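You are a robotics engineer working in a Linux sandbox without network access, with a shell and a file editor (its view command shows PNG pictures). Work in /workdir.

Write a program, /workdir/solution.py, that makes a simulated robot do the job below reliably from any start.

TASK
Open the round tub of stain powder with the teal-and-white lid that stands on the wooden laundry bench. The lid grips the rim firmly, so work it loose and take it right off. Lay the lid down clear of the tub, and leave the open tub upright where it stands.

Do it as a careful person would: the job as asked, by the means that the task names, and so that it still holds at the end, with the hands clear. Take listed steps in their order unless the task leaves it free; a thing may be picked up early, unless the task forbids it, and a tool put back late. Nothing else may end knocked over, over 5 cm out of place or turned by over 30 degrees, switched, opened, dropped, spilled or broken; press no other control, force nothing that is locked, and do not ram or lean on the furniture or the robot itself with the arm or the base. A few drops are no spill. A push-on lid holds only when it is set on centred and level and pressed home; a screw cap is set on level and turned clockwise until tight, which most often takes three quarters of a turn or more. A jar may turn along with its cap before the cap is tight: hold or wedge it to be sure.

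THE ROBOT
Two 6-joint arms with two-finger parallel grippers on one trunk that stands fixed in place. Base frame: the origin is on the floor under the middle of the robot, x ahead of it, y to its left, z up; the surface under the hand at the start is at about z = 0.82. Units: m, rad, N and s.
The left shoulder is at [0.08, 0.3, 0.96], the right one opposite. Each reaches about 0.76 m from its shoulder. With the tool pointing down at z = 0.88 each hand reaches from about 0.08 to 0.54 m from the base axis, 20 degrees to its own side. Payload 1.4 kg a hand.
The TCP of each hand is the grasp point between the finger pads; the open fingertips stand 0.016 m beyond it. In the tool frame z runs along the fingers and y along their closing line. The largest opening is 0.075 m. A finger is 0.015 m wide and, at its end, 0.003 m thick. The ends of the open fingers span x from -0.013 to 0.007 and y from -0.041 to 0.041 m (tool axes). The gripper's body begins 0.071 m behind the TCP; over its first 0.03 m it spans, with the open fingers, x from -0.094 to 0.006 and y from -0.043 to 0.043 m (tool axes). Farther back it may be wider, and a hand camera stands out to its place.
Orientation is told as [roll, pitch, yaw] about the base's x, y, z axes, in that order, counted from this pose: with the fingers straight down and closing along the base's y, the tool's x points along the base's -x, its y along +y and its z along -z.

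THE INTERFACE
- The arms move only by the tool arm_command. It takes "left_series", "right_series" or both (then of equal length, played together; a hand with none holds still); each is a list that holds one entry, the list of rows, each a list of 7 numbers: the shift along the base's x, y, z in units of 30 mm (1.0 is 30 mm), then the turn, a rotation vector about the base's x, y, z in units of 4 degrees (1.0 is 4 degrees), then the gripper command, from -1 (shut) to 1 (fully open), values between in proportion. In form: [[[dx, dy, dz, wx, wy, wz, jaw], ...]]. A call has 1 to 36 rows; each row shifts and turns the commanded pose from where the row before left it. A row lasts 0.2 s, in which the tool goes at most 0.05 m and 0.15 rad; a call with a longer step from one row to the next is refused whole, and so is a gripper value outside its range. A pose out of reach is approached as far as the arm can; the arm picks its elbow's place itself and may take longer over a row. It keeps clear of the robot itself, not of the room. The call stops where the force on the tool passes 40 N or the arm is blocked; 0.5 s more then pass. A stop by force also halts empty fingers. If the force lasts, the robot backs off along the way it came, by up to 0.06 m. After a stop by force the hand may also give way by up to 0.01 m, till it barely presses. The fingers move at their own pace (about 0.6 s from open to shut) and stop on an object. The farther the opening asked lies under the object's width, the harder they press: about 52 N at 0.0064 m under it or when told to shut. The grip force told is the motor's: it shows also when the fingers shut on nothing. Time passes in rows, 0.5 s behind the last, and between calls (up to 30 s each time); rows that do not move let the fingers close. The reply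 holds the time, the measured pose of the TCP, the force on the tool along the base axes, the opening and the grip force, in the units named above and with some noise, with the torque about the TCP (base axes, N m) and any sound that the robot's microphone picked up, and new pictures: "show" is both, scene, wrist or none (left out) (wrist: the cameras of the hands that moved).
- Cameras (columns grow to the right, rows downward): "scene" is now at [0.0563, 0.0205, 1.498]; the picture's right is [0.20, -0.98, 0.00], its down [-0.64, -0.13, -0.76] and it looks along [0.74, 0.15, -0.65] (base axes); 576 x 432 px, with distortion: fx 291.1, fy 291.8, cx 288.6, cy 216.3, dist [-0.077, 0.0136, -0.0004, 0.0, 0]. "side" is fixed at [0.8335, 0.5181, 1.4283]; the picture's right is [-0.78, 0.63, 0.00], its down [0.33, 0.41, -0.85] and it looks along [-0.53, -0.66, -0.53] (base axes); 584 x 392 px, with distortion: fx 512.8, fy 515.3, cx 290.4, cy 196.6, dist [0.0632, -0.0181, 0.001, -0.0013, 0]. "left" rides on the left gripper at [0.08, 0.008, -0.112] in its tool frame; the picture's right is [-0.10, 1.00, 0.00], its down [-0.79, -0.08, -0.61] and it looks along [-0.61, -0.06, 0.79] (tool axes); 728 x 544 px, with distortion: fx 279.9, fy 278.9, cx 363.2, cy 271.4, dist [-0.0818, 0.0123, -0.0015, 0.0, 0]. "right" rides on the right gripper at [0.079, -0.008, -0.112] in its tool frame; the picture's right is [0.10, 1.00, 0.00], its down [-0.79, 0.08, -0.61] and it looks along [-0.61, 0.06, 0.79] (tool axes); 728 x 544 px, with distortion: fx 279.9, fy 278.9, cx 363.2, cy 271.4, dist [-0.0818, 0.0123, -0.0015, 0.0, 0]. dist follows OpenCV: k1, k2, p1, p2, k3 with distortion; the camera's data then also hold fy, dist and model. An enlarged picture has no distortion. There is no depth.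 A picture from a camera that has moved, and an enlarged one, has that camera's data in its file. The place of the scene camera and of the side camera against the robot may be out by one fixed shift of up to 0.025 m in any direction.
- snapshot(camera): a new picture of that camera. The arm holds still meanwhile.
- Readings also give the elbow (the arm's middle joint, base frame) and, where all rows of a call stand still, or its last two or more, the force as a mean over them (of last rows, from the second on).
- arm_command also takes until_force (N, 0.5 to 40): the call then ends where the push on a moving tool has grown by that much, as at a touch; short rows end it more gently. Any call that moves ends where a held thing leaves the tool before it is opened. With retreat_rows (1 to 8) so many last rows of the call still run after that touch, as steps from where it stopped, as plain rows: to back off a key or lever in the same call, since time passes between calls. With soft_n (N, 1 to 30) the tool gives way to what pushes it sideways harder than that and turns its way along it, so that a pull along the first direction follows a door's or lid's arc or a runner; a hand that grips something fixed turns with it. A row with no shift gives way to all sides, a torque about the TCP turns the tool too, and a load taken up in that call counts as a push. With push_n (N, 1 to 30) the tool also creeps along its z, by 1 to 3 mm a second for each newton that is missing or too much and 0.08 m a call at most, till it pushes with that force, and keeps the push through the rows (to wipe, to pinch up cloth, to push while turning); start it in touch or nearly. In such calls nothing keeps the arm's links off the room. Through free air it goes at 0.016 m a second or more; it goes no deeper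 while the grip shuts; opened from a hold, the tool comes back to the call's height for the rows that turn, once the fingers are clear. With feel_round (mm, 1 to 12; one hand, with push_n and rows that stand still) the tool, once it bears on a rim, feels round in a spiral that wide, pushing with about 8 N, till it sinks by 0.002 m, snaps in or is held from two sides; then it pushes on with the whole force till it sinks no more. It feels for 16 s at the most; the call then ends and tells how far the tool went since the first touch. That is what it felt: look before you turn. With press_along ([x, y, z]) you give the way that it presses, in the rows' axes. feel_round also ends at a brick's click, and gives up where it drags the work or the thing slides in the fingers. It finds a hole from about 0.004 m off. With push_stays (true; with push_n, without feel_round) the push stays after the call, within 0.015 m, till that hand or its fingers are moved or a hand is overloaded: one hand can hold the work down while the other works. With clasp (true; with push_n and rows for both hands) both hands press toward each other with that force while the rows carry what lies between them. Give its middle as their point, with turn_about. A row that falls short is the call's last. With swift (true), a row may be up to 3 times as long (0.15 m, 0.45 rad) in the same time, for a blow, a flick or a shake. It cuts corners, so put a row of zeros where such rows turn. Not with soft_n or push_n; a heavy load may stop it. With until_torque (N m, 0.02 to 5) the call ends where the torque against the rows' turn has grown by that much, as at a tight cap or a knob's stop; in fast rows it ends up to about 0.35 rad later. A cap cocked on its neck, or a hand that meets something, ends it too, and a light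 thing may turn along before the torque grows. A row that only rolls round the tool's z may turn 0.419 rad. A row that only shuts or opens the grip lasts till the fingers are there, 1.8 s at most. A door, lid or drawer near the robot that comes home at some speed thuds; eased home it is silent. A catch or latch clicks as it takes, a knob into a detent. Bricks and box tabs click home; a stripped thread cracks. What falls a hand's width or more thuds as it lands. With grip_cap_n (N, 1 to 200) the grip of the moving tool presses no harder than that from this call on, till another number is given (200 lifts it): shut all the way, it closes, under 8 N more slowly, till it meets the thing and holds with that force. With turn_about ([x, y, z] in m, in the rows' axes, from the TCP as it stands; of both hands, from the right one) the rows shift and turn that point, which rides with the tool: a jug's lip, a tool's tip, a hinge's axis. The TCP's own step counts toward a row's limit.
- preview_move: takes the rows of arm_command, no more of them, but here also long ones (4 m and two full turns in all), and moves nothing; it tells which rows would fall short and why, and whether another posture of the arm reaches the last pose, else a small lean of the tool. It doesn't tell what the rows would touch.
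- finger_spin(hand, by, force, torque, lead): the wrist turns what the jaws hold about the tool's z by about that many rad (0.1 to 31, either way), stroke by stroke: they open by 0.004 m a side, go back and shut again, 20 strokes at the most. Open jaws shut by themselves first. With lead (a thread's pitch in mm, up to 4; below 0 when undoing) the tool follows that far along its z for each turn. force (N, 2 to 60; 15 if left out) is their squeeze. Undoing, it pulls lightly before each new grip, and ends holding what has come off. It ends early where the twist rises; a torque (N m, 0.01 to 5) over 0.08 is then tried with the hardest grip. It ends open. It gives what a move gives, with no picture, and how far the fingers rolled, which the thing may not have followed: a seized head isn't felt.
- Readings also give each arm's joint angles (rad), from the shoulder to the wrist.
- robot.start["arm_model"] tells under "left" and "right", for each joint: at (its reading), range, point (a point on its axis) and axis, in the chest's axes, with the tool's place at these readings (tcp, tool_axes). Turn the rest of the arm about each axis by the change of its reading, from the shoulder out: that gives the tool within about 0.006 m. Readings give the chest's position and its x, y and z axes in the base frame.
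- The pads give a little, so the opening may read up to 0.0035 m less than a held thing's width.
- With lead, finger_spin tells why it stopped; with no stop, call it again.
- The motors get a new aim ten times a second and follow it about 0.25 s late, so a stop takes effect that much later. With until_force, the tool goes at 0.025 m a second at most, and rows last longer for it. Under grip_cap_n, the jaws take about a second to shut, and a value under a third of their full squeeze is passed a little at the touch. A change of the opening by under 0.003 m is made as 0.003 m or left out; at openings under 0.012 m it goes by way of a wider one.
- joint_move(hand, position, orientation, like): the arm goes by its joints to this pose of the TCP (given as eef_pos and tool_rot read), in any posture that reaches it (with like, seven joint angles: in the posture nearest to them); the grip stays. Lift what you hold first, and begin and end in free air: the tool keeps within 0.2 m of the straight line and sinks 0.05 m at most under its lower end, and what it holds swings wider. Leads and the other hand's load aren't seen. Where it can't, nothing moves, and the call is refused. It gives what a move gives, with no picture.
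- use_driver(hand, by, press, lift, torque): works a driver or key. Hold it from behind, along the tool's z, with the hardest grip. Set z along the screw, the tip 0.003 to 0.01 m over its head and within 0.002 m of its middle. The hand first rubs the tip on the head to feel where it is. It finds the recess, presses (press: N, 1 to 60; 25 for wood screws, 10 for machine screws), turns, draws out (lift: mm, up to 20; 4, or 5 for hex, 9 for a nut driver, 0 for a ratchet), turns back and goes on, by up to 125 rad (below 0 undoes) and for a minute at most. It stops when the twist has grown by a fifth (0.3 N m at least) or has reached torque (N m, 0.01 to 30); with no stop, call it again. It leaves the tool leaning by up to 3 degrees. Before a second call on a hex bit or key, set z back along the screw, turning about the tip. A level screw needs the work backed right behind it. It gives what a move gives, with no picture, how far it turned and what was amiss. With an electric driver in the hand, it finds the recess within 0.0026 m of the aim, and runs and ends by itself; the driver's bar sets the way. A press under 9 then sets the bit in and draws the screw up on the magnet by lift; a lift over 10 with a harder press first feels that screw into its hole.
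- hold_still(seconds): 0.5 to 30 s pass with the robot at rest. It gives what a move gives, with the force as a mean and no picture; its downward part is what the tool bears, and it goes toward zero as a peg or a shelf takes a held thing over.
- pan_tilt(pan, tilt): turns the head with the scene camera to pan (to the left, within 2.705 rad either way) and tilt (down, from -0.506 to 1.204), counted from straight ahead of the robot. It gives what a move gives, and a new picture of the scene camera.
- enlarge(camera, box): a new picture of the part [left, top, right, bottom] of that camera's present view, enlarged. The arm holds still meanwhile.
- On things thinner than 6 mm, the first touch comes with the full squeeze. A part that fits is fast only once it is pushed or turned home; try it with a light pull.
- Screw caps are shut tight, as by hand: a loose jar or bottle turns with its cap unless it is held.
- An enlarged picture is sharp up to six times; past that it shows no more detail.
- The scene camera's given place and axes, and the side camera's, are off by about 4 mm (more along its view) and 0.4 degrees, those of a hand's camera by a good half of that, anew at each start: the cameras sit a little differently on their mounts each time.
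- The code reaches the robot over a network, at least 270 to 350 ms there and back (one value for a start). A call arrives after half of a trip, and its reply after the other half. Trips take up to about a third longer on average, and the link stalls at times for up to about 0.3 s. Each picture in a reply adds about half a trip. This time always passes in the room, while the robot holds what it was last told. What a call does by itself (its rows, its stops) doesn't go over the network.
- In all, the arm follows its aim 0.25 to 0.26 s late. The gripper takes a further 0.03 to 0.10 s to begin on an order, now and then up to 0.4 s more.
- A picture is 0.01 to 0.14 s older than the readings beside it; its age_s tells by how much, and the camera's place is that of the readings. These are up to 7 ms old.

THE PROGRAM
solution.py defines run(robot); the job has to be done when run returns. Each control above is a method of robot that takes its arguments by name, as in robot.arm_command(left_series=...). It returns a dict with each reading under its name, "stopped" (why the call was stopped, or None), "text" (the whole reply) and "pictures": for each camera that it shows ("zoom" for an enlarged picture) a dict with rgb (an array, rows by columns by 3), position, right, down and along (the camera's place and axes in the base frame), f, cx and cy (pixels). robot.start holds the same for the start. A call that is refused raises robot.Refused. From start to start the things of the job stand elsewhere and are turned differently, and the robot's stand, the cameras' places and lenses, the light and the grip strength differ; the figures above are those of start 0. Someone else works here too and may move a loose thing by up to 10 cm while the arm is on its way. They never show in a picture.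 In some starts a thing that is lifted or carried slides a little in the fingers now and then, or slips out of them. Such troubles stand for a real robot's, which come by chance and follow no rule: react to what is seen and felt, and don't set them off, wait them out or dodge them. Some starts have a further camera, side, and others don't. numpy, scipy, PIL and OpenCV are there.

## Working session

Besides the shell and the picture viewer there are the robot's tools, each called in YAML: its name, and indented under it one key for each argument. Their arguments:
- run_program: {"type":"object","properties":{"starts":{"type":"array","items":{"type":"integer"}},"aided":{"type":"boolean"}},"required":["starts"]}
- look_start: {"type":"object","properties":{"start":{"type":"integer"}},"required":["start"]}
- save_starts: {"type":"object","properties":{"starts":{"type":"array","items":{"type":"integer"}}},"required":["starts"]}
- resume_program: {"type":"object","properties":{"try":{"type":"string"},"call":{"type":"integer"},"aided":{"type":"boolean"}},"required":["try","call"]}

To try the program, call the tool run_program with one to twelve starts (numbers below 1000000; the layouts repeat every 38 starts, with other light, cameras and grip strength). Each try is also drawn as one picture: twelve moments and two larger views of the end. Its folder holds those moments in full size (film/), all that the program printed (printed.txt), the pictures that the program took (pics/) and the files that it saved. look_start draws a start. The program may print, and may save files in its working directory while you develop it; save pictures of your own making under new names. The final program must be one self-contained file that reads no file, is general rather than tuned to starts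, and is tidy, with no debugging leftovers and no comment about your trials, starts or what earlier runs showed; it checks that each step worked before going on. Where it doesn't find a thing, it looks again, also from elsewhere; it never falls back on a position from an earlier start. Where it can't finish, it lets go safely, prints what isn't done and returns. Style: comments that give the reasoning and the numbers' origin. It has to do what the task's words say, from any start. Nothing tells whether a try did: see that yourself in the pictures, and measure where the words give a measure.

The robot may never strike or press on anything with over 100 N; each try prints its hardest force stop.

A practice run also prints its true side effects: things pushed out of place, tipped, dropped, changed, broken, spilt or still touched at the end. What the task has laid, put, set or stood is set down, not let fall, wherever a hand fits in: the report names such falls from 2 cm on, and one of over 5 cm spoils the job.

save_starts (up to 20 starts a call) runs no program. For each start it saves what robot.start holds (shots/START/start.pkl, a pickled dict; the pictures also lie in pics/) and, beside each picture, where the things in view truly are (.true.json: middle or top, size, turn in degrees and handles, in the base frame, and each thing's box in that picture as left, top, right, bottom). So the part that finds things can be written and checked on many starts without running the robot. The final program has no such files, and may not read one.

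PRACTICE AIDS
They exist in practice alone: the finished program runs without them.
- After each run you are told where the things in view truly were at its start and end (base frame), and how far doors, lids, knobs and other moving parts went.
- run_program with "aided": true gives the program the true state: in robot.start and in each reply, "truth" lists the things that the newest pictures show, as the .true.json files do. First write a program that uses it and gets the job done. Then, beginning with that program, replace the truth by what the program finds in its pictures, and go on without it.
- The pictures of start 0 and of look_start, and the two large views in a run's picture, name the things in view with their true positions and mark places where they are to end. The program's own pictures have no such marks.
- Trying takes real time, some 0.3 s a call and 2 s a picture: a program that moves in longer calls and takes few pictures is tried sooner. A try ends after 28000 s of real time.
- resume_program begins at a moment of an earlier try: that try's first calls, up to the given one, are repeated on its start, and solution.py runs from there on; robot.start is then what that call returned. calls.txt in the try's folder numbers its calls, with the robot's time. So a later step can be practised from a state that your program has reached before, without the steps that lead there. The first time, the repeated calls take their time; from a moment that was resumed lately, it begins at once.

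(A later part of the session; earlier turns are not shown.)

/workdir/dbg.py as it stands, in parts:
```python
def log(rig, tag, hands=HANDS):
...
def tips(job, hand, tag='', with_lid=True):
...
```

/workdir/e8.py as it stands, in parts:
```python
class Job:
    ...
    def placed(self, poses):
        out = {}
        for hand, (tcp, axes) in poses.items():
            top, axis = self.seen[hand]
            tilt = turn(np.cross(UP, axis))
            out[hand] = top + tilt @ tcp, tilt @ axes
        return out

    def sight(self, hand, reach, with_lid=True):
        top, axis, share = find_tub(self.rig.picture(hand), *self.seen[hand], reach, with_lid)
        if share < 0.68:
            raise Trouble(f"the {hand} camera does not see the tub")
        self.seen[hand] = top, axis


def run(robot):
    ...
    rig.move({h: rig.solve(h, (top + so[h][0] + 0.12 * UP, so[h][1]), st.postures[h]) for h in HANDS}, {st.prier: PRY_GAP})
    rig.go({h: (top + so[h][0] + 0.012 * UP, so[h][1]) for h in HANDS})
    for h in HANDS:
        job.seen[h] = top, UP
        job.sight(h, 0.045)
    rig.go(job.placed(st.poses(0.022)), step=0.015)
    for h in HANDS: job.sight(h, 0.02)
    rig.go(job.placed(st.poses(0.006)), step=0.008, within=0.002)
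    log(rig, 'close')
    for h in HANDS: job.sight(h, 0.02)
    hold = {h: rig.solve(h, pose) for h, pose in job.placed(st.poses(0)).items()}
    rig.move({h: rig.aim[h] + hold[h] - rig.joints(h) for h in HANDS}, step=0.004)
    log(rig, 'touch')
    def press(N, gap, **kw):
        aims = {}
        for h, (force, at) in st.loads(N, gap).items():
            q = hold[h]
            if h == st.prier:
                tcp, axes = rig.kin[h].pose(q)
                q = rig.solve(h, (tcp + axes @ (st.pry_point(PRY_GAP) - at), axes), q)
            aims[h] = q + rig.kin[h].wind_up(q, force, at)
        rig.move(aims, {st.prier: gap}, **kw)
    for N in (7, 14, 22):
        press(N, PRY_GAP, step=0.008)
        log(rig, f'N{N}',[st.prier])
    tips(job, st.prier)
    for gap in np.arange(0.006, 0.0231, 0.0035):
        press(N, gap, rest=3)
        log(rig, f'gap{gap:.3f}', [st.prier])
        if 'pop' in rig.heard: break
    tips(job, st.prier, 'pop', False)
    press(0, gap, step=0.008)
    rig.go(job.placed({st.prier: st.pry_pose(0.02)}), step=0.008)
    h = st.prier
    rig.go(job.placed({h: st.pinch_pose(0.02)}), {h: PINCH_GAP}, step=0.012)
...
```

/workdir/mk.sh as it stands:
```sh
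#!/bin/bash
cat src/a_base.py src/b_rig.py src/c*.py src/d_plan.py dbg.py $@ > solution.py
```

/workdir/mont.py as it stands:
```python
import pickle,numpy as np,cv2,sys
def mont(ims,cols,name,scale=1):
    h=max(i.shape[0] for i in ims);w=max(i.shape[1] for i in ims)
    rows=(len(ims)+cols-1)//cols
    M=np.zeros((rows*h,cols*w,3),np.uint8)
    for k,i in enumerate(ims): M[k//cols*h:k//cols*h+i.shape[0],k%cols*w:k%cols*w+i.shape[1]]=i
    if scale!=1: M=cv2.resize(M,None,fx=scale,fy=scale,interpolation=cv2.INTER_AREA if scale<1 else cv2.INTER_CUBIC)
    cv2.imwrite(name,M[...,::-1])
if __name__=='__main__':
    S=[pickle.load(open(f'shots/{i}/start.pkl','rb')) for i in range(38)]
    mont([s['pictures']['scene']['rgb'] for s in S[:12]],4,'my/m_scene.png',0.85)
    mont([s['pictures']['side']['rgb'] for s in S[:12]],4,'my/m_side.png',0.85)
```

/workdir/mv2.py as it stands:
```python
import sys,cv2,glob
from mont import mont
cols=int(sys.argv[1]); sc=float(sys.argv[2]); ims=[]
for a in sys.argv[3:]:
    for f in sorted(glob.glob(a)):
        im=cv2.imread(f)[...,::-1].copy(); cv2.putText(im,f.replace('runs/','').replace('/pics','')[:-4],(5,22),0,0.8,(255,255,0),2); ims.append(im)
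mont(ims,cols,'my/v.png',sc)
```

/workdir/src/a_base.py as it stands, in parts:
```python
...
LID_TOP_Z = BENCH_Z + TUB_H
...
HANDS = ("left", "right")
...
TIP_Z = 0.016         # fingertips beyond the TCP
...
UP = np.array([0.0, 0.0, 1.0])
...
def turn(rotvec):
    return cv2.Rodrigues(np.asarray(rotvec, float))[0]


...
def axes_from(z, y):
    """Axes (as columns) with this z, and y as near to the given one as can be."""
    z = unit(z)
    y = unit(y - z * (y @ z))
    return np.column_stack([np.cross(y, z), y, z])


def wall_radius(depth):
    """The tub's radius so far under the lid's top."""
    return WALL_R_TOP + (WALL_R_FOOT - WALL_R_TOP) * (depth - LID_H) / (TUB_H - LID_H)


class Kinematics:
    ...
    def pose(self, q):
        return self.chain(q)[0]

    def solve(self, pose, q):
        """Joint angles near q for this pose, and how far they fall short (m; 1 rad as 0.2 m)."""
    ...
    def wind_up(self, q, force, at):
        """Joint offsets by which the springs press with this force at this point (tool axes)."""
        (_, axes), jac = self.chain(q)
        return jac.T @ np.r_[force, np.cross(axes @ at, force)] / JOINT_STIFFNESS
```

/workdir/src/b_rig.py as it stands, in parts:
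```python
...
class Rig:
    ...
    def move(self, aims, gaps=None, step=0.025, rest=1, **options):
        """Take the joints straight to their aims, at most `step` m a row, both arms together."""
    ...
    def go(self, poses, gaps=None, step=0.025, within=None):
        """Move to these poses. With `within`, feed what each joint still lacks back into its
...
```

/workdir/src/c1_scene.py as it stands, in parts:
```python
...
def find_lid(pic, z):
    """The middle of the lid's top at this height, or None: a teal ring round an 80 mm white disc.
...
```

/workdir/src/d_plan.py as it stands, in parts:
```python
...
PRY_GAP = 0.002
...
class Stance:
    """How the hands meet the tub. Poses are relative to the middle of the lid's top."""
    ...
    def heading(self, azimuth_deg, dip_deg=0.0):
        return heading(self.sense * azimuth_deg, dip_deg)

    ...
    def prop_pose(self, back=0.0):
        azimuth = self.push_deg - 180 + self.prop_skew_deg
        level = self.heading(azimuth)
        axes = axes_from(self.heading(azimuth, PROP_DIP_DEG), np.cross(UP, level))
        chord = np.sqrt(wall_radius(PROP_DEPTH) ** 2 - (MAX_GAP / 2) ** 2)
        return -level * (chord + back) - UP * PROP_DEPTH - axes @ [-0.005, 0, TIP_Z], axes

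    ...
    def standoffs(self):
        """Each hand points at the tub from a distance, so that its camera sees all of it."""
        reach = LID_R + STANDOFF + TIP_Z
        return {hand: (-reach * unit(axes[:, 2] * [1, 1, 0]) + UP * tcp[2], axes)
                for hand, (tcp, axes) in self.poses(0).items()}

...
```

```bash
cd /workdir && cat runs/015_start6/calls.txt | tr '\n' ';' ; echo; head -8 runs/015_start6/printed.txt; cat > solution.py <<'EOF'
def run(robot):
    r=robot.start
    print(r['text'])
    for i in range(14):
        r=robot.hold_still(seconds=0.5+0.07*(i%4))
        print(r['t'],r['left_eef_pos'],r['left_joint angles'],r['left_contact_force'])
EOF
```

```text
1 2.4 s arm_command;2 7.9 s arm_command;3 9.9 s arm_command;4 10.2 s snapshot;5 11.4 s snapshot;6 15.1 s arm_command;7 15.5 s snapshot;8 16.6 s snapshot;9 19.1 s arm_command;10 20.3 s arm_command;11 21.7 s arm_command;12 22.0 s snapshot;13 23.2 s snapshot;14 25.8 s arm_command;15 28.1 s arm_command;16 30.4 s arm_command;17 32.8 s arm_command;18 33.2 s snapshot;19 35.8 s arm_command;20 37.5 s arm_command;21 39.1 s arm_command;22 40.8 s arm_command;23 42.5 s arm_command;24 42.9 s snapshot;25 48.6 s arm_command;26 50.3 s arm_command;27 52.8 s arm_command;28 53.1 s snapshot;29 55.5 s arm_command;30 56.8 s arm_command;31 58.0 s arm_command;32 59.3 s arm_command;33 60.5 s arm_command;34 61.8 s arm_command;35 62.1 s snapshot;36 65.2 s arm_command;37 65.5 s snapshot;38 68.5 s arm_command;39 68.9 s snapshot;40 71.7 s arm_command;41 72.0 s snapshot;42 72.5 s snapshot;
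[ 0.608 -0.124  0.949] left 110 15
close     t21.7 l p[ 0.6451 -0.0571  0.9273] e[1.9 1.5 5.1] eR[ 0.1 -0.2  0.2] F[2.5, -0.1, 0.4] gap0.0023 g0.0
close     t21.7 r p[ 0.5887 -0.1632  0.9078] e[-2.1 -2.2  1.4] eR[-0.   0.2  0.2] F[-3.2, 0.1, -0.5] gap0.075 g0.0
       tub [0.61, -0.122, 0.883] y72 t0 lid [0.61, -0.122, 0.944] y72 t0
touch     t25.8 l p[ 0.6424 -0.0591  0.913 ] e[  3.3   6.4 -10.2] eR[0.1 1.1 0.7] F[6.6, -0.6, -2.2] gap0.0023 g0.0
touch     t25.8 r p[ 0.5909 -0.1583  0.9099] e[-3.3 -2.8  2.7] eR[0.1 0.2 0.1] F[-5.9, -0.4, 0.7] gap0.075 g0.0
       tub [0.61, -0.122, 0.883] y71 t0 lid [0.61, -0.122, 0.944] y71 t0
N7        t28.1 l p[ 0.6433 -0.0636  0.9268] e[34.4 34.4 -3.8] eR[ 1.  -0.1  6.8] F[4.1, 5.9, -1.0] gap0.0023 g0.1
```

resume_program:
  try: "runs/015_start6"
  call: 17

```text
start 6: the program ran to its end; ended at 53 s after 14 calls; force stops 0; side effects: stain tub is still touched; picture: runs/016_start6/film.png
truly, at the start (base frame, m): stain powder tub middle [0.61, -0.122, 0.883], turned 72.0 degrees; lid middle [0.61, -0.122, 0.944], turned 72.0 degrees; rack light button middle [0.723, -0.436, 0.836], slid to -0.0 (shut 0.0, open 0.002); rack down button middle [0.748, -0.437, 0.836], slid to -0.0 (shut 0.0, open 0.002); drying rack remote middle [0.764, -0.445, 0.827], turned -90.0 degrees; rack stop button middle [0.773, -0.437, 0.836], slid to -0.0 (shut 0.0, open 0.002); fan swing button middle [0.743, -0.519, 0.836], slid to -0.0 (shut 0.0, open 0.002); rack up button middle [0.798, -0.437, 0.836], slid to -0.0 (shut 0.0, open 0.002); plastic hanger middle [0.861, 0.365, 0.823], turned -94.0 degrees; fan remote middle [0.757, -0.529, 0.827], turned -99.0 degrees; fan speed button middle [0.767, -0.523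, 0.836], slid to -0.0 (shut 0.0, open 0.002); sponge middle [0.69, -0.625, 0.836]
truly, at the end (base frame, m): stain powder tub middle [0.609, -0.121, 0.883], turned 71.0 degrees; lid middle [0.609, -0.121, 0.944], turned 71.0 degrees; hand towel middle [0.927, -0.018, 0.823], its own corners [[0.728, 0.149, 0.824], [0.714, -0.152, 0.823], [1.116, -0.177, 0.824], [1.131, 0.124, 0.824]], 100% lying open; rack light button middle [0.723, -0.436, 0.836], slid to -0.0 (shut 0.0, open 0.002); rack down button middle [0.748, -0.437, 0.836], slid to -0.0 (shut 0.0, open 0.002); rack stop button middle [0.773, -0.437, 0.836], slid to -0.0 (shut 0.0, open 0.002); drying rack remote middle [0.764, -0.445, 0.827], turned -90.0 degrees; rack up button middle [0.798, -0.437, 0.836], slid to -0.0 (shut 0.0, open 0.002); sock middle [0.901, -0.337, 0.825], its own corners (two of the hem, then the upper outer ends) [[0.768, -0.197, 0.829], [0.831, -0.394, 0.822], [1.075, -0.435, 0.823], [1.081, -0.355, 0.825]], the middle of its top edge [0.855, -0.313, 0.822], 100% lying open; fan swing button middle [0.743, -0.519, 0.836], slid to -0.0 (shut 0.0, open 0.002); fan speed button middle [0.767, -0.523, 0.836], slid to -0.0 (shut 0.0, open 0.002); fan remote middle [0.757, -0.529, 0.827], turned -99.0 degrees
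truly, parts that move: rack light button slides from 0 (shut) to 2 (open) mm: -0 at the start, -0 to -0 on the way, -0 at the end; rack down button slides from 0 (shut) to 2 (open) mm: -0 at the start, -0 to -0 on the way, -0 at the end; rack stop button slides from 0 (shut) to 2 (open) mm: -0 at the start, -0 to -0 on the way, -0 at the end; fan swing button slides from 0 (shut) to 2 (open) mm: -0 at the start, -0 to -0 on the way, -0 at the end; rack up button slides from 0 (shut) to 2 (open) mm: -0 at the start, -0 to -0 on the way, -0 at the end; fan speed button slides from 0 (shut) to 2 (open) mm: -0 at the start, -0 to -0 on the way, -0 at the end
t: 32.8
left_eef_pos: [0.6389, -0.0694, 0.9153]
left_tool_rot: [-1.352, 0.377, 0.419]
left_contact_force: [7.4, 19.2, -2.1]
left_wrist_torque: [0.07, -0.06, 0.06]
left_finger_gap: 0.0023
left_grasp_force: 0.0
left_joint angles: [0.34, 1.386, 0.0, 0.637, -0.136, 0.703, 1.712]
left_elbow: [0.3232, 0.2069, 1.0092]
right_eef_pos: [0.5882, -0.1509, 0.9106]
right_tool_rot: [0.199, -1.278, 0.792]
right_contact_force: [-8.7, -18.6, 3.8]
right_wrist_torque: [-0.06, -0.3, -0.4]
right_finger_gap: 0.0752
right_grasp_force: 1.1
right_joint angles: [0.052, 0.63, 0.0, 1.77, -0.361, 0.679, -0.314]
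right_elbow: [0.2349, -0.2909, 1.1731]
left joints allow a turn about the tool's z of: [3.665, -0.349]
right joints allow a turn about the tool's z of: [2.269, -1.745]
chest position: [-0.0001, 0.0001, 0.96]
chest axes: [[1.0, 0.0, 0.0], [0.0, 1.0, 0.0], [0.0, 0.0, 1.0]]
head pan, tilt: [0.188, 1.005]
34.2 [0.6389, -0.0694, 0.9153] [0.34, 1.386, 0.0, 0.637, -0.136, 0.703, 1.712] [7.2, 18.7, -1.2]
35.7 [0.6389, -0.0694, 0.9153] [0.34, 1.386, 0.0, 0.637, -0.136, 0.703, 1.712] [8.5, 18.9, -1.3]
37.2 [0.6389, -0.0694, 0.9153] [0.34, 1.386, 0.0, 0.637, -0.136, 0.703, 1.712] [7.3, 18.0, -1.7]
38.7 [0.6389, -0.0694, 0.9153] [0.34, 1.386, 0.0, 0.637, -0.136, 0.703, 1.712] [6.5, 18.9, -1.8]
40.0 [0.6389, -0.0694, 0.9153] [0.34, 1.386, 0.0, 0.637, -0.136, 0.703, 1.712] [7.4, 19.2, -1.7]
41.5 [0.6389, -0.0694, 0.9153] [0.34, 1.386, 0.0, 0.637, -0.136, 0.703, 1.712] [6.9, 18.5, -2.0]
43.0 [0.6389, -0.0694, 0.9153] [0.34, 1.386, 0.0, 0.637, -0.136, 0.703, 1.712] [7.1, 18.7, -1.7]
44.5 [0.6389, -0.0694, 0.9153] [0.34, 1.386, 0.0, 0.637, -0.136, 0.703, 1.712] [7.6, 18.1, -0.8]
45.8 [0.6389, -0.0694, 0.9153] [0.34, 1.386, 0.0, 0.637, -0.136, 0.703, 1.712] [6.6, 18.6, -1.3]
47.3 [0.6389, -0.0694, 0.9153] [0.34, 1.386, 0.0, 0.637, -0.136, 0.703, 1.712] [7.0, 18.1, -2.4]
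48.8 [0.6389, -0.0694, 0.9153] [0.34, 1.386, 0.0, 0.637, -0.136, 0.703, 1.712] [6.9, 18.3, -1.4]
50.4 [0.6389, -0.0694, 0.9153] [0.34, 1.386, 0.0, 0.637, -0.136, 0.703, 1.712] [7.5, 18.1, -1.6]
51.7 [0.6389, -0.0694, 0.9153] [0.34, 1.386, 0.0, 0.637, -0.136, 0.703, 1.712] [6.6, 18.4, -1.9]
53.2 [0.6389, -0.0694, 0.9153] [0.34, 1.386, 0.0, 0.637, -0.136, 0.703, 1.712] [7.3, 18.5, -1.8]
```

```bash
cd /workdir && python - <<'EOF'
s=open('e8.py').read()
s=s.replace("def press(N, gap, **kw):","def press(N, gap, D=0, **kw):").replace("q = rig.solve(h, (tcp + axes @","force = force - D * UP\n                q = rig.solve(h, (tcp + axes @")
s=s[:s.index("    for gap in np.arange")]+'''    z0 = rig.pose(st.prier)[0][2]
    for D in (2, 4, 6, 8, 10, 12, 14, 16, 18, 20):
        press(N, PRY_GAP, D, step=0.008, rest=2)
        log(rig, f'D{D}', [st.prier])
        if D % 4 == 0: tips(job, st.prier)
        if rig.pose(st.prier)[0][2] < z0 - 0.03: break
    tips(job, st.prier)
'''
s=s.replace("    log(rig, 'close')\n","").replace("    log(rig, 'touch')\n","").replace("        log(rig, f'N{N}',[st.prier])\n","").replace("(7, 14, 22)","(7, 16)")
open('e9.py','w').write(s)
EOF
./mk.sh e9.py
```

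```text
(no output)
```

run_program:
  starts: [4,1]

```text
start 4: the program ran to its end; ended at 39 s after 22 calls; force stops 0; side effects: stain tub is still touched; picture: runs/017_start4/film.png
truly, at the start (base frame, m): stain powder tub middle [0.584, -0.132, 0.883], turned -111.0 degrees; lid middle [0.584, -0.132, 0.944], turned -111.0 degrees; drying rack remote middle [0.715, -0.424, 0.827], turned -91.0 degrees; fan swing button middle [0.693, -0.498, 0.836], slid to -0.0 (shut 0.0, open 0.002); fan remote middle [0.707, -0.508, 0.827], turned -100.0 degrees; fan speed button middle [0.718, -0.502, 0.836], slid to -0.0 (shut 0.0, open 0.002); sponge middle [0.638, -0.602, 0.836]; plastic hanger middle [0.827, 0.384, 0.823], turned -95.0 degrees; fan remote power button middle [0.742, -0.507, 0.836], slid to -0.0 (shut 0.0, open 0.002)
truly, at the end (base frame, m): stain powder tub middle [0.581, -0.125, 0.886], turned -110.0 degrees; lid middle [0.582, -0.119, 0.948], turned -110.0 degrees; hand towel middle [0.886, 0.0, 0.823], its own corners [[0.69, 0.17, 0.824], [0.671, -0.131, 0.823], [1.072, -0.162, 0.824], [1.092, 0.139, 0.824]], 100% lying open; drying rack remote middle [0.715, -0.424, 0.827], turned -91.0 degrees; sock middle [0.854, -0.318, 0.825], its own corners (two of the hem, then the upper outer ends) [[0.724, -0.176, 0.829], [0.784, -0.374, 0.822], [1.027, -0.42, 0.823], [1.034, -0.339, 0.825]], the middle of its top edge [0.809, -0.293, 0.822], 100% lying open; fan remote middle [0.707, -0.508, 0.827], turned -100.0 degrees
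truly, parts that move: fan swing button slides from 0 (shut) to 2 (open) mm: -0 at the start, -0 to -0 on the way, -0 at the end; fan speed button slides from 0 (shut) to 2 (open) mm: -0 at the start, -0 to -0 on the way, -0 at the end; fan remote power button slides from 0 (shut) to 2 (open) mm: -0 at the start, -0 to -0 on the way, -0 at the end
[ 0.606 -0.13   0.949] left 110 15
    left q0.87 top[ 0.5941 -0.1339  0.9475] tilt[ 4.1 -0.7] tips(depth,clear) (21.5,-1.5) (16.4,-1.0) lean 5.5 dip 6.6
D2        t33.5 l p[ 0.616  -0.0744  0.9188] e[75.3 62.5  4.3] eR[ 1.5 -1.8 15.2] F[4.6, 13.4, 0.8] gap0.0025 g0.0
D4        t35.5 l p[ 0.6135 -0.0737  0.9005] e[74.5 61.8  3.8] eR[ 1.5 -2.  14.7] F[5.2, 12.1, 1.4] gap0.0023 g0.1
    left q0.77 top[ 0.596  -0.1346  0.9462] tilt[ 4.6 -0.9] tips(depth,clear) (49.0,-0.7) (44.1,-0.3) lean 4.3 dip 9.5
D6        t38.6 l p[ 0.611  -0.0728  0.878 ] e[74.4 61.  -1. ] eR[ 2.5 -2.3 15.2] F[7.2, 12.6, 1.2] gap0.0025 g0.1
    left q0.75 top[ 0.5957 -0.1243  0.9502] tilt[5.4 4.8] tips(depth,clear) (72.0,-1.1) (67.0,-1.1) lean -0.7 dip 17.2

start 1: the program ran to its end; ended at 36 s after 22 calls; force stops 0; side effects: stain tub is still touched; picture: runs/017_start1/film.png
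truly, at the start (base frame, m): stain powder tub middle [0.517, 0.034, 0.883], turned 75.0 degrees; lid middle [0.517, 0.034, 0.944], turned 75.0 degrees; plastic hanger middle [0.773, 0.47, 0.823], turned -85.0 degrees; drying rack remote middle [0.803, -0.345, 0.827], turned -81.0 degrees; sponge middle [0.759, -0.534, 0.836]; fan remote middle [0.811, -0.43, 0.827], turned -90.0 degrees
truly, at the end (base frame, m): stain powder tub middle [0.518, 0.035, 0.883], turned 76.0 degrees; lid middle [0.518, 0.035, 0.944], turned 76.0 degrees; hand towel middle [0.898, 0.102, 0.823], its own corners [[0.676, 0.235, 0.824], [0.708, -0.064, 0.823], [1.11, -0.025, 0.824], [1.077, 0.274, 0.824]], 100% lying open; drying rack remote middle [0.803, -0.345, 0.827], turned -81.0 degrees
[0.526 0.038 0.949] right 105 15
    right q0.83 top[0.5083 0.0582 0.9614] tilt[-4.4  1.1] tips(depth,clear) (22.7,6.5) (18.8,6.7) lean 4.1 dip 6.0
D2        t31.1 r p[ 0.5231 -0.0137  0.9431] e[ 57.2 -46.1   9.8] eR[  0.3  -2.7 -13. ] F[7.6, -13.4, 0.0] gap0.0009 g0.2
D4        t32.8 r p[ 0.5184 -0.0144  0.9244] e[ 54.6 -45.7   4. ] eR[ -0.5  -1.6 -12.8] F[5.1, -15.3, 0.3] gap0.0013 g0.0
    right q0.83 top[0.5026 0.0542 0.9632] tilt[-5.6 -0.7] tips(depth,clear) (43.1,4.7) (39.1,4.8) lean 1.7 dip 10.8
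D6        t35.6 r p[ 0.515  -0.015   0.9074] e[ 53.7 -45.   -0. ] eR[ -1.6  -1.6 -12.7] F[5.4, -13.8, 0.6] gap0.0013 g0.1
    right q0.87 top[0.5019 0.0541 0.9633] tilt[-5.6 -0.7] tips(depth,clear) (60.4,5.3) (56.4,5.2) lean -1.1 dip 13.6
```

```bash
cd /workdir && python - <<'EOF'
s=open('e9.py').read()
s=s.replace("force = force - D * UP\n                ","").replace("            q = hold[h]\n","            q = hold[h]\n            if h == st.prop: force = -N * st.push - D * UP\n")
s=s[:s.index("    tips(job, st.prier)\n    z0")]+'''    z0 = rig.pose(st.prop)[0][2]
    tips(job, st.prop)
    for D in (2, 4, 6, 8, 10, 12, 14, 16, 18, 20):
        press(N, PRY_GAP, D, step=0.008, rest=2)
        log(rig, f'D{D}', [st.prop])
        if D % 4 == 0: tips(job, st.prop)
        if rig.pose(st.prop)[0][2] < z0 - 0.016: break
    tips(job, st.prop)
    robot.enlarge(camera=st.prier, box=[320,195,410,262])
    robot.enlarge(camera=st.prop, box=[420,210,540,300])
'''
open('e10.py','w').write(s)
EOF
./mk.sh e10.py
```

```text
(no output)
```

run_program:
  starts: [1]
  aided: true

```text
start 1: the program ran to its end; ended at 52 s after 32 calls; force stops 0; side effects: stain tub is still touched; stain tub/cap is still touched; picture: runs/018_start1/film.png
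truly, at the start (base frame, m): stain powder tub middle [0.517, 0.034, 0.883], turned 75.0 degrees; lid middle [0.517, 0.034, 0.944], turned 75.0 degrees; plastic hanger middle [0.773, 0.47, 0.823], turned -85.0 degrees; drying rack remote middle [0.803, -0.345, 0.827], turned -81.0 degrees; sponge middle [0.759, -0.534, 0.836]; fan remote middle [0.811, -0.43, 0.827], turned -90.0 degrees
truly, at the end (base frame, m): stain powder tub middle [0.492, 0.051, 0.892], turned 72.0 degrees; lid middle [0.486, 0.067, 0.951], turned 72.0 degrees; hand towel middle [0.898, 0.102, 0.823], its own corners [[0.676, 0.235, 0.824], [0.708, -0.064, 0.823], [1.11, -0.025, 0.824], [1.077, 0.274, 0.824]], 100% lying open
[0.526 0.038 0.949] right 105 15
    left q0.77 top[0.5061 0.0267 0.9662] tilt[-4.7  0.7] tips(depth,clear) (36.5,3.5) (36.5,4.5) lean 0.8 dip 14.8
D2        t30.1 l p[0.4829 0.0721 0.9344] e[ 22.   39.4 -10.8] eR[2.5 1.4 9. ] F[-5.5, 15.2, 2.7] gap0.075 g0.6
       tub [0.518, 0.035, 0.883] y76 t0 lid [0.518, 0.035, 0.944] y76 t0
D4        t32.0 l p[0.4828 0.0719 0.9337] e[27.  36.6  4. ] eR[ 1.5 -1.7  8.4] F[-5.7, 16.1, 3.9] gap0.075 g0.3
    left q0.77 top[0.5059 0.0263 0.9645] tilt[-4.4  0.6] tips(depth,clear) (36.4,3.7) (36.4,4.3) lean 0.5 dip 14.7
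D6        t35.0 l p[0.4825 0.0723 0.9329] e[32.5 34.1 18.3] eR[ 0.5 -4.9  8.1] F[-2.6, 14.6, 6.8] gap0.075 g0.4
D8        t36.9 l p[0.4822 0.0721 0.9319] e[38.6 30.8 32.2] eR[-0.4 -8.1  7.6] F[-5.2, 14.3, 7.8] gap0.075 g0.4
    left q0.78 top[0.5058 0.0265 0.9632] tilt[-4.1  0.6] tips(depth,clear) (37.0,4.0) (36.9,4.3) lean 0.2 dip 14.9
D10       t40.0 l p[0.4819 0.0722 0.9314] e[45.4 27.5 46.1] eR[ -1.4 -11.3   7.1] F[-3.8, 13.0, 7.5] gap0.075 g0.4
D12       t41.9 l p[0.4817 0.0723 0.9306] e[53.  23.9 59.3] eR[ -2.4 -14.3   6.7] F[-2.4, 13.3, 10.0] gap0.075 g0.2
    left q0.77 top[0.5051 0.0263 0.9617] tilt[-3.9  0.6] tips(depth,clear) (36.9,3.8) (36.9,4.6) lean 0.6 dip 14.9
D14       t44.9 l p[0.4812 0.0724 0.9289] e[60.9 20.2 71.1] eR[ -3.3 -17.4   6.3] F[-4.2, 13.8, 13.1] gap0.075 g0.3
       tub [0.518, 0.035, 0.883] y77 t0 lid [0.518, 0.035, 0.944] y77 t0
D16       t46.8 l p[0.4806 0.0724 0.9265] e[69.3 16.1 81.7] eR[ -4.3 -20.2   5.7] F[-5.1, 14.1, 14.8] gap0.075 g0.1
    left q0.77 top[0.5043 0.0267 0.9586] tilt[-3.2  0.4] tips(depth,clear) (38.4,3.8) (38.3,4.2) lean 0.3 dip 15.0
D18       t49.9 l p[0.4492 0.0764 0.8625] e[47.4 15.8 30.2] eR[ -0.5 -10.    5.8] F[1.2, 8.5, 5.7] gap0.075 g0.2
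       tub [0.492, 0.051, 0.892] y72 t15 lid [0.486, 0.066, 0.951] y72 t15
    left q0.33 top[0.4868 0.0128 0.9636] tilt[-17.6  10. ] tips(depth,clear) (73.7,56.8) (96.4,48.4) lean -4.7 dip 40.1
```

```bash
cd /workdir && python - <<'EOF'
s=open('e8.py').read()
s=s[:s.index("def run(robot)")]
open('jobx.py','w').write(s)
EOF
cat > e11.py <<'EOF'
CONF = [(0, -5, 0, 0.012), (0, 8, 0, 0.06), (12, -3, 10, 0.012), (25, 3, -12, 0.06), (0, -10, 0, 0.012)]
PUSH, PSKEW = 75, 35


def run(robot):
    job = Job(robot); rig = job.rig
    top = find_lid(robot.start["pictures"]["scene"], LID_TOP_Z)
    st = job.stance = Stance('right', PUSH, PSKEW)
    P, B = st.prier, st.prop
    def pose(skew, dip, roll, gap, back):
        z = st.heading(st.push_deg - skew, dip)
        axes = axes_from(z, UP) @ turn([0, 0, -np.radians(roll)])
        at = np.array([0.004 * (skew > 0), -(gap / 2 + 0.001), TIP_Z])
        return (-st.push * (wall_radius(0.032) + back) - UP * 0.032 - axes @ at, axes), at
    rig.go({h: (rig.pose(h)[0] + [0.02, 0, 0.07], rig.pose(h)[1]) for h in HANDS})
    so = st.standoffs(); so[P] = pose(0, 3, 0, 0.012, 0.07)[0]
    rig.move({h: rig.solve(h, (top + so[h][0] + 0.12 * UP, so[h][1]), st.postures[h]) for h in HANDS}, {P: 0.012})
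    rig.go({h: (top + so[h][0] + 0.012 * UP, so[h][1]) for h in HANDS})
    for h in HANDS:
        job.seen[h] = top, UP
        job.sight(h, 0.045)
    rig.go(job.placed({B: st.prop_pose(0.02)}), step=0.015)
    for c in CONF:
        gap = c[3]
        rig.go(job.placed({P: pose(*c, 0.015)[0]}), {P: gap}, step=0.015)
        for h in HANDS: job.sight(h, 0.02)
        rig.go(job.placed({P: pose(*c, 0.003)[0], B: st.prop_pose(0.003)}), step=0.008, within=0.003)
        (pp, at) = pose(*c, 0)
        hold = {h: rig.solve(h, p) for h, p in job.placed({P: pp, B: st.prop_pose(0)}).items()}
        def press(N, D):
            rig.move({P: hold[P] + rig.kin[P].wind_up(hold[P], N * st.push - D * UP, at),
                      B: hold[B] + rig.kin[B].wind_up(hold[B], -N * (st.push + 0.15 * UP), np.array([0, 0, TIP_Z]))}, step=0.01, rest=2)
        press(14, 0)
        print('CONF', c, 'lean %.1f' % -np.degrees(np.arcsin(pp[1][:, 1] @ st.push)), np.round(hold[P], 2), rig.reply[P + '_contact_force'])
        tips(job, P)
        z0 = rig.pose(P)[0][2]; o = []
        for D in (3, 5, 7, 9, 11):
            press(14, D)
            dz = rig.pose(P)[0][2] - z0
            o.append(f"D{D} dz{dz*1e3:.1f} Fz{rig.reply[P + '_contact_force'][2]}")
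            if dz < -0.012: break
        print('    ', ' | '.join(o))
        press(0, 0)
        tcp, axes = rig.pose(P)
        rig.go({P: (tcp - 0.015 * st.push, axes)})
EOF
./mk.sh jobx.py e11.py
```

```text
(no output)
```

run_program:
  starts: [0]
  aided: true

```text
start 0: the program crashed; ended at 115 s after 69 calls; force stops 0; side effects: stain tub is still touched; picture: runs/019_start0/film.png
truly, at the start (base frame, m): stain powder tub middle [0.527, 0.076, 0.883], turned -170.0 degrees; lid middle [0.527, 0.076, 0.944], turned -170.0 degrees; rack light button middle [0.691, -0.372, 0.836], slid to -0.0 (shut 0.0, open 0.002); rack down button middle [0.716, -0.37, 0.836], slid to -0.0 (shut 0.0, open 0.002); drying rack remote middle [0.732, -0.377, 0.827], turned -85.0 degrees; plastic hanger middle [0.762, 0.438, 0.823], turned -89.0 degrees; rack stop button middle [0.741, -0.368, 0.836], slid to -0.0 (shut 0.0, open 0.002); fan swing button middle [0.718, -0.453, 0.836], slid to -0.0 (shut 0.0, open 0.002); fan remote middle [0.733, -0.462, 0.827], turned -94.0 degrees; rack up button middle [0.766, -0.366, 0.836], slid to -0.0 (shut 0.0, open 0.002); fan speed button middle [0.743, -0.455, 0.836], slid to -0.0 (shut 0.0, open 0.002); sponge middle [0.674, -0.562, 0.836]
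truly, at the end (base frame, m): stain powder tub middle [0.534, 0.083, 0.883], turned -163.0 degrees; lid middle [0.534, 0.083, 0.944], turned -163.0 degrees; hand towel middle [0.859, 0.062, 0.823], its own corners [[0.648, 0.211, 0.824], [0.658, -0.09, 0.823], [1.061, -0.08, 0.824], [1.05, 0.221, 0.824]], 100% lying open; plastic hanger middle [0.762, 0.438, 0.823], turned -89.0 degrees; rack light button middle [0.691, -0.372, 0.836], slid to -0.0 (shut 0.0, open 0.002); rack down button middle [0.716, -0.37, 0.836], slid to -0.0 (shut 0.0, open 0.002)
truly, parts that move: rack light button slides from 0 (shut) to 2 (open) mm: -0 at the start, -0 to -0 on the way, -0 at the end; rack down button slides from 0 (shut) to 2 (open) mm: -0 at the start, -0 to -0 on the way, -0 at the end; rack stop button slides from 0 (shut) to 2 (open) mm: -0 at the start, -0 to -0 on the way, -0 at the end; fan swing button slides from 0 (shut) to 2 (open) mm: -0 at the start, -0 to -0 on the way, -0 at the end; rack up button slides from 0 (shut) to 2 (open) mm: -0 at the start, -0 to -0 on the way, -0 at the end; fan speed button slides from 0 (shut) to 2 (open) mm: -0 at the start, -0 to -0 on the way, -0 at the end
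CONF (0, -5, 0, 0.012) lean 5.0 [ 0.32  0.98  1.8  -1.42  0.58  1.65] [-8.4, -15.0, 1.9]
    right q0.59 top[0.5058 0.083  0.9602] tilt[-5.8 -0.6] tips(depth,clear) (32.0,4.6) (17.1,5.2) lean 4.8 dip -4.8
     D3 dz-1.2 Fz4.2 | D5 dz-1.8 Fz5.7 | D7 dz-3.0 Fz6.5 | D9 dz-13.0 Fz7.7
CONF (0, 8, 0, 0.06) lean -8.0 [ 0.34  0.71  1.77 -0.7   0.63  1.32] [-5.1, -13.1, 0.9]
    right q0.79 top[0.5189 0.093  0.9601] tilt[-4.2  0.4] tips(depth,clear) (27.9,8.8) (-34.3,-2.3) lean -7.8 dip 7.8
     D3 dz-1.2 Fz2.3 | D5 dz-2.3 Fz5.6 | D7 dz-3.9 Fz6.9 | D9 dz-13.3 Fz7.9
CONF (12, -3, 10, 0.012) lean 0.8 [ 0.36  0.85  1.96 -1.37  0.83  1.39] [-5.3, -13.7, 2.6]
    right q0.74 top[0.5109 0.0891 0.9612] tilt[-5.6  0.1] tips(depth,clear) (14.8,4.7) (-0.8,4.4) lean 1.8 dip -5.3
     D3 dz-1.5 Fz7.4 | D5 dz-2.0 Fz7.0 | D7 dz-2.8 Fz8.8 | D9 dz-4.8 Fz10.7 | D11 dz-5.9 Fz14.0
CONF (25, 3, -12, 0.06) lean 2.4 [ 0.43  0.69  2.1  -1.22  1.13  1.72] [-3.6, -13.3, 1.3]
    right q0.85 top[0.5133 0.0926 0.9654] tilt[-4.7 -0.2] tips(depth,clear) (36.0,4.5) (-25.1,4.8) lean 2.0 dip 3.6
     D3 dz-1.3 Fz3.2 | D5 dz-2.1 Fz3.6 | D7 dz-9.7 Fz3.9 | D9 dz-23.1 Fz8.2
Traceback (most recent call last):
  File "solution.py", line 547, in run
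    rig.go(job.placed({P: pose(*c, 0.003)[0], B: st.prop_pose(0.003)}), step=0.008, within=0.003)
    ~~~~~~^^^^^^^^^^^^^^^^^^^^^^^^^^^^^^^^^^^^^^^^^^^^^^^^^^^^^^^^^^^^^^^^^^^^^^^^^^^^^^^^^^^^^^^
  File "solution.py", line 192, in go
    goals = {hand: self.solve(hand, pose) for hand, pose in poses.items()}
                   ~~~~~~~~~~^^^^^^^^^^^^
  File "solution.py", line 151, in solve
    raise Trouble(f"the {hand} arm cannot reach {np.round(pose[0], 3)}")
<run_path>.Trouble: the right arm cannot reach [0.498 0.014 0.928]
```

```bash
cd /workdir && ls runs/018_start1/pics | grep zoom; ls runs/00[3-9]*/pics runs/01[01]*/pics | grep -E 'zoom.png|runs' | tr '\n' ' '; python mv2.py 3 0.75 'runs/018_start1/pics/*zoom.png' 'runs/003_start0/pics/*zoom.png' 'runs/008_start0/pics/*zoom.png' | tail -1
```

```text
039_zoom.json
039_zoom.png
040_zoom.json
040_zoom.png
runs/003_start0/pics: 001_zoom.png 002_zoom.png 003_zoom.png 004_zoom.png runs/004_start0/pics: 038_zoom.png 039_zoom.png 050_zoom.png 051_zoom.png runs/005_start0/pics: 006_zoom.png 008_zoom.png 015_zoom.png runs/006_start0/pics: 004_zoom.png 006_zoom.png runs/007_start0/pics: runs/008_start0/pics: 004_zoom.png 006_zoom.png runs/009_start0/pics: 009_zoom.png 010_zoom.png 012_zoom.png 013_zoom.png runs/010_start0/pics: 027_zoom.png 028_zoom.png runs/011_start0/pics: 005_zoom.png 007_zoom.png 008_zoom.png 
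```

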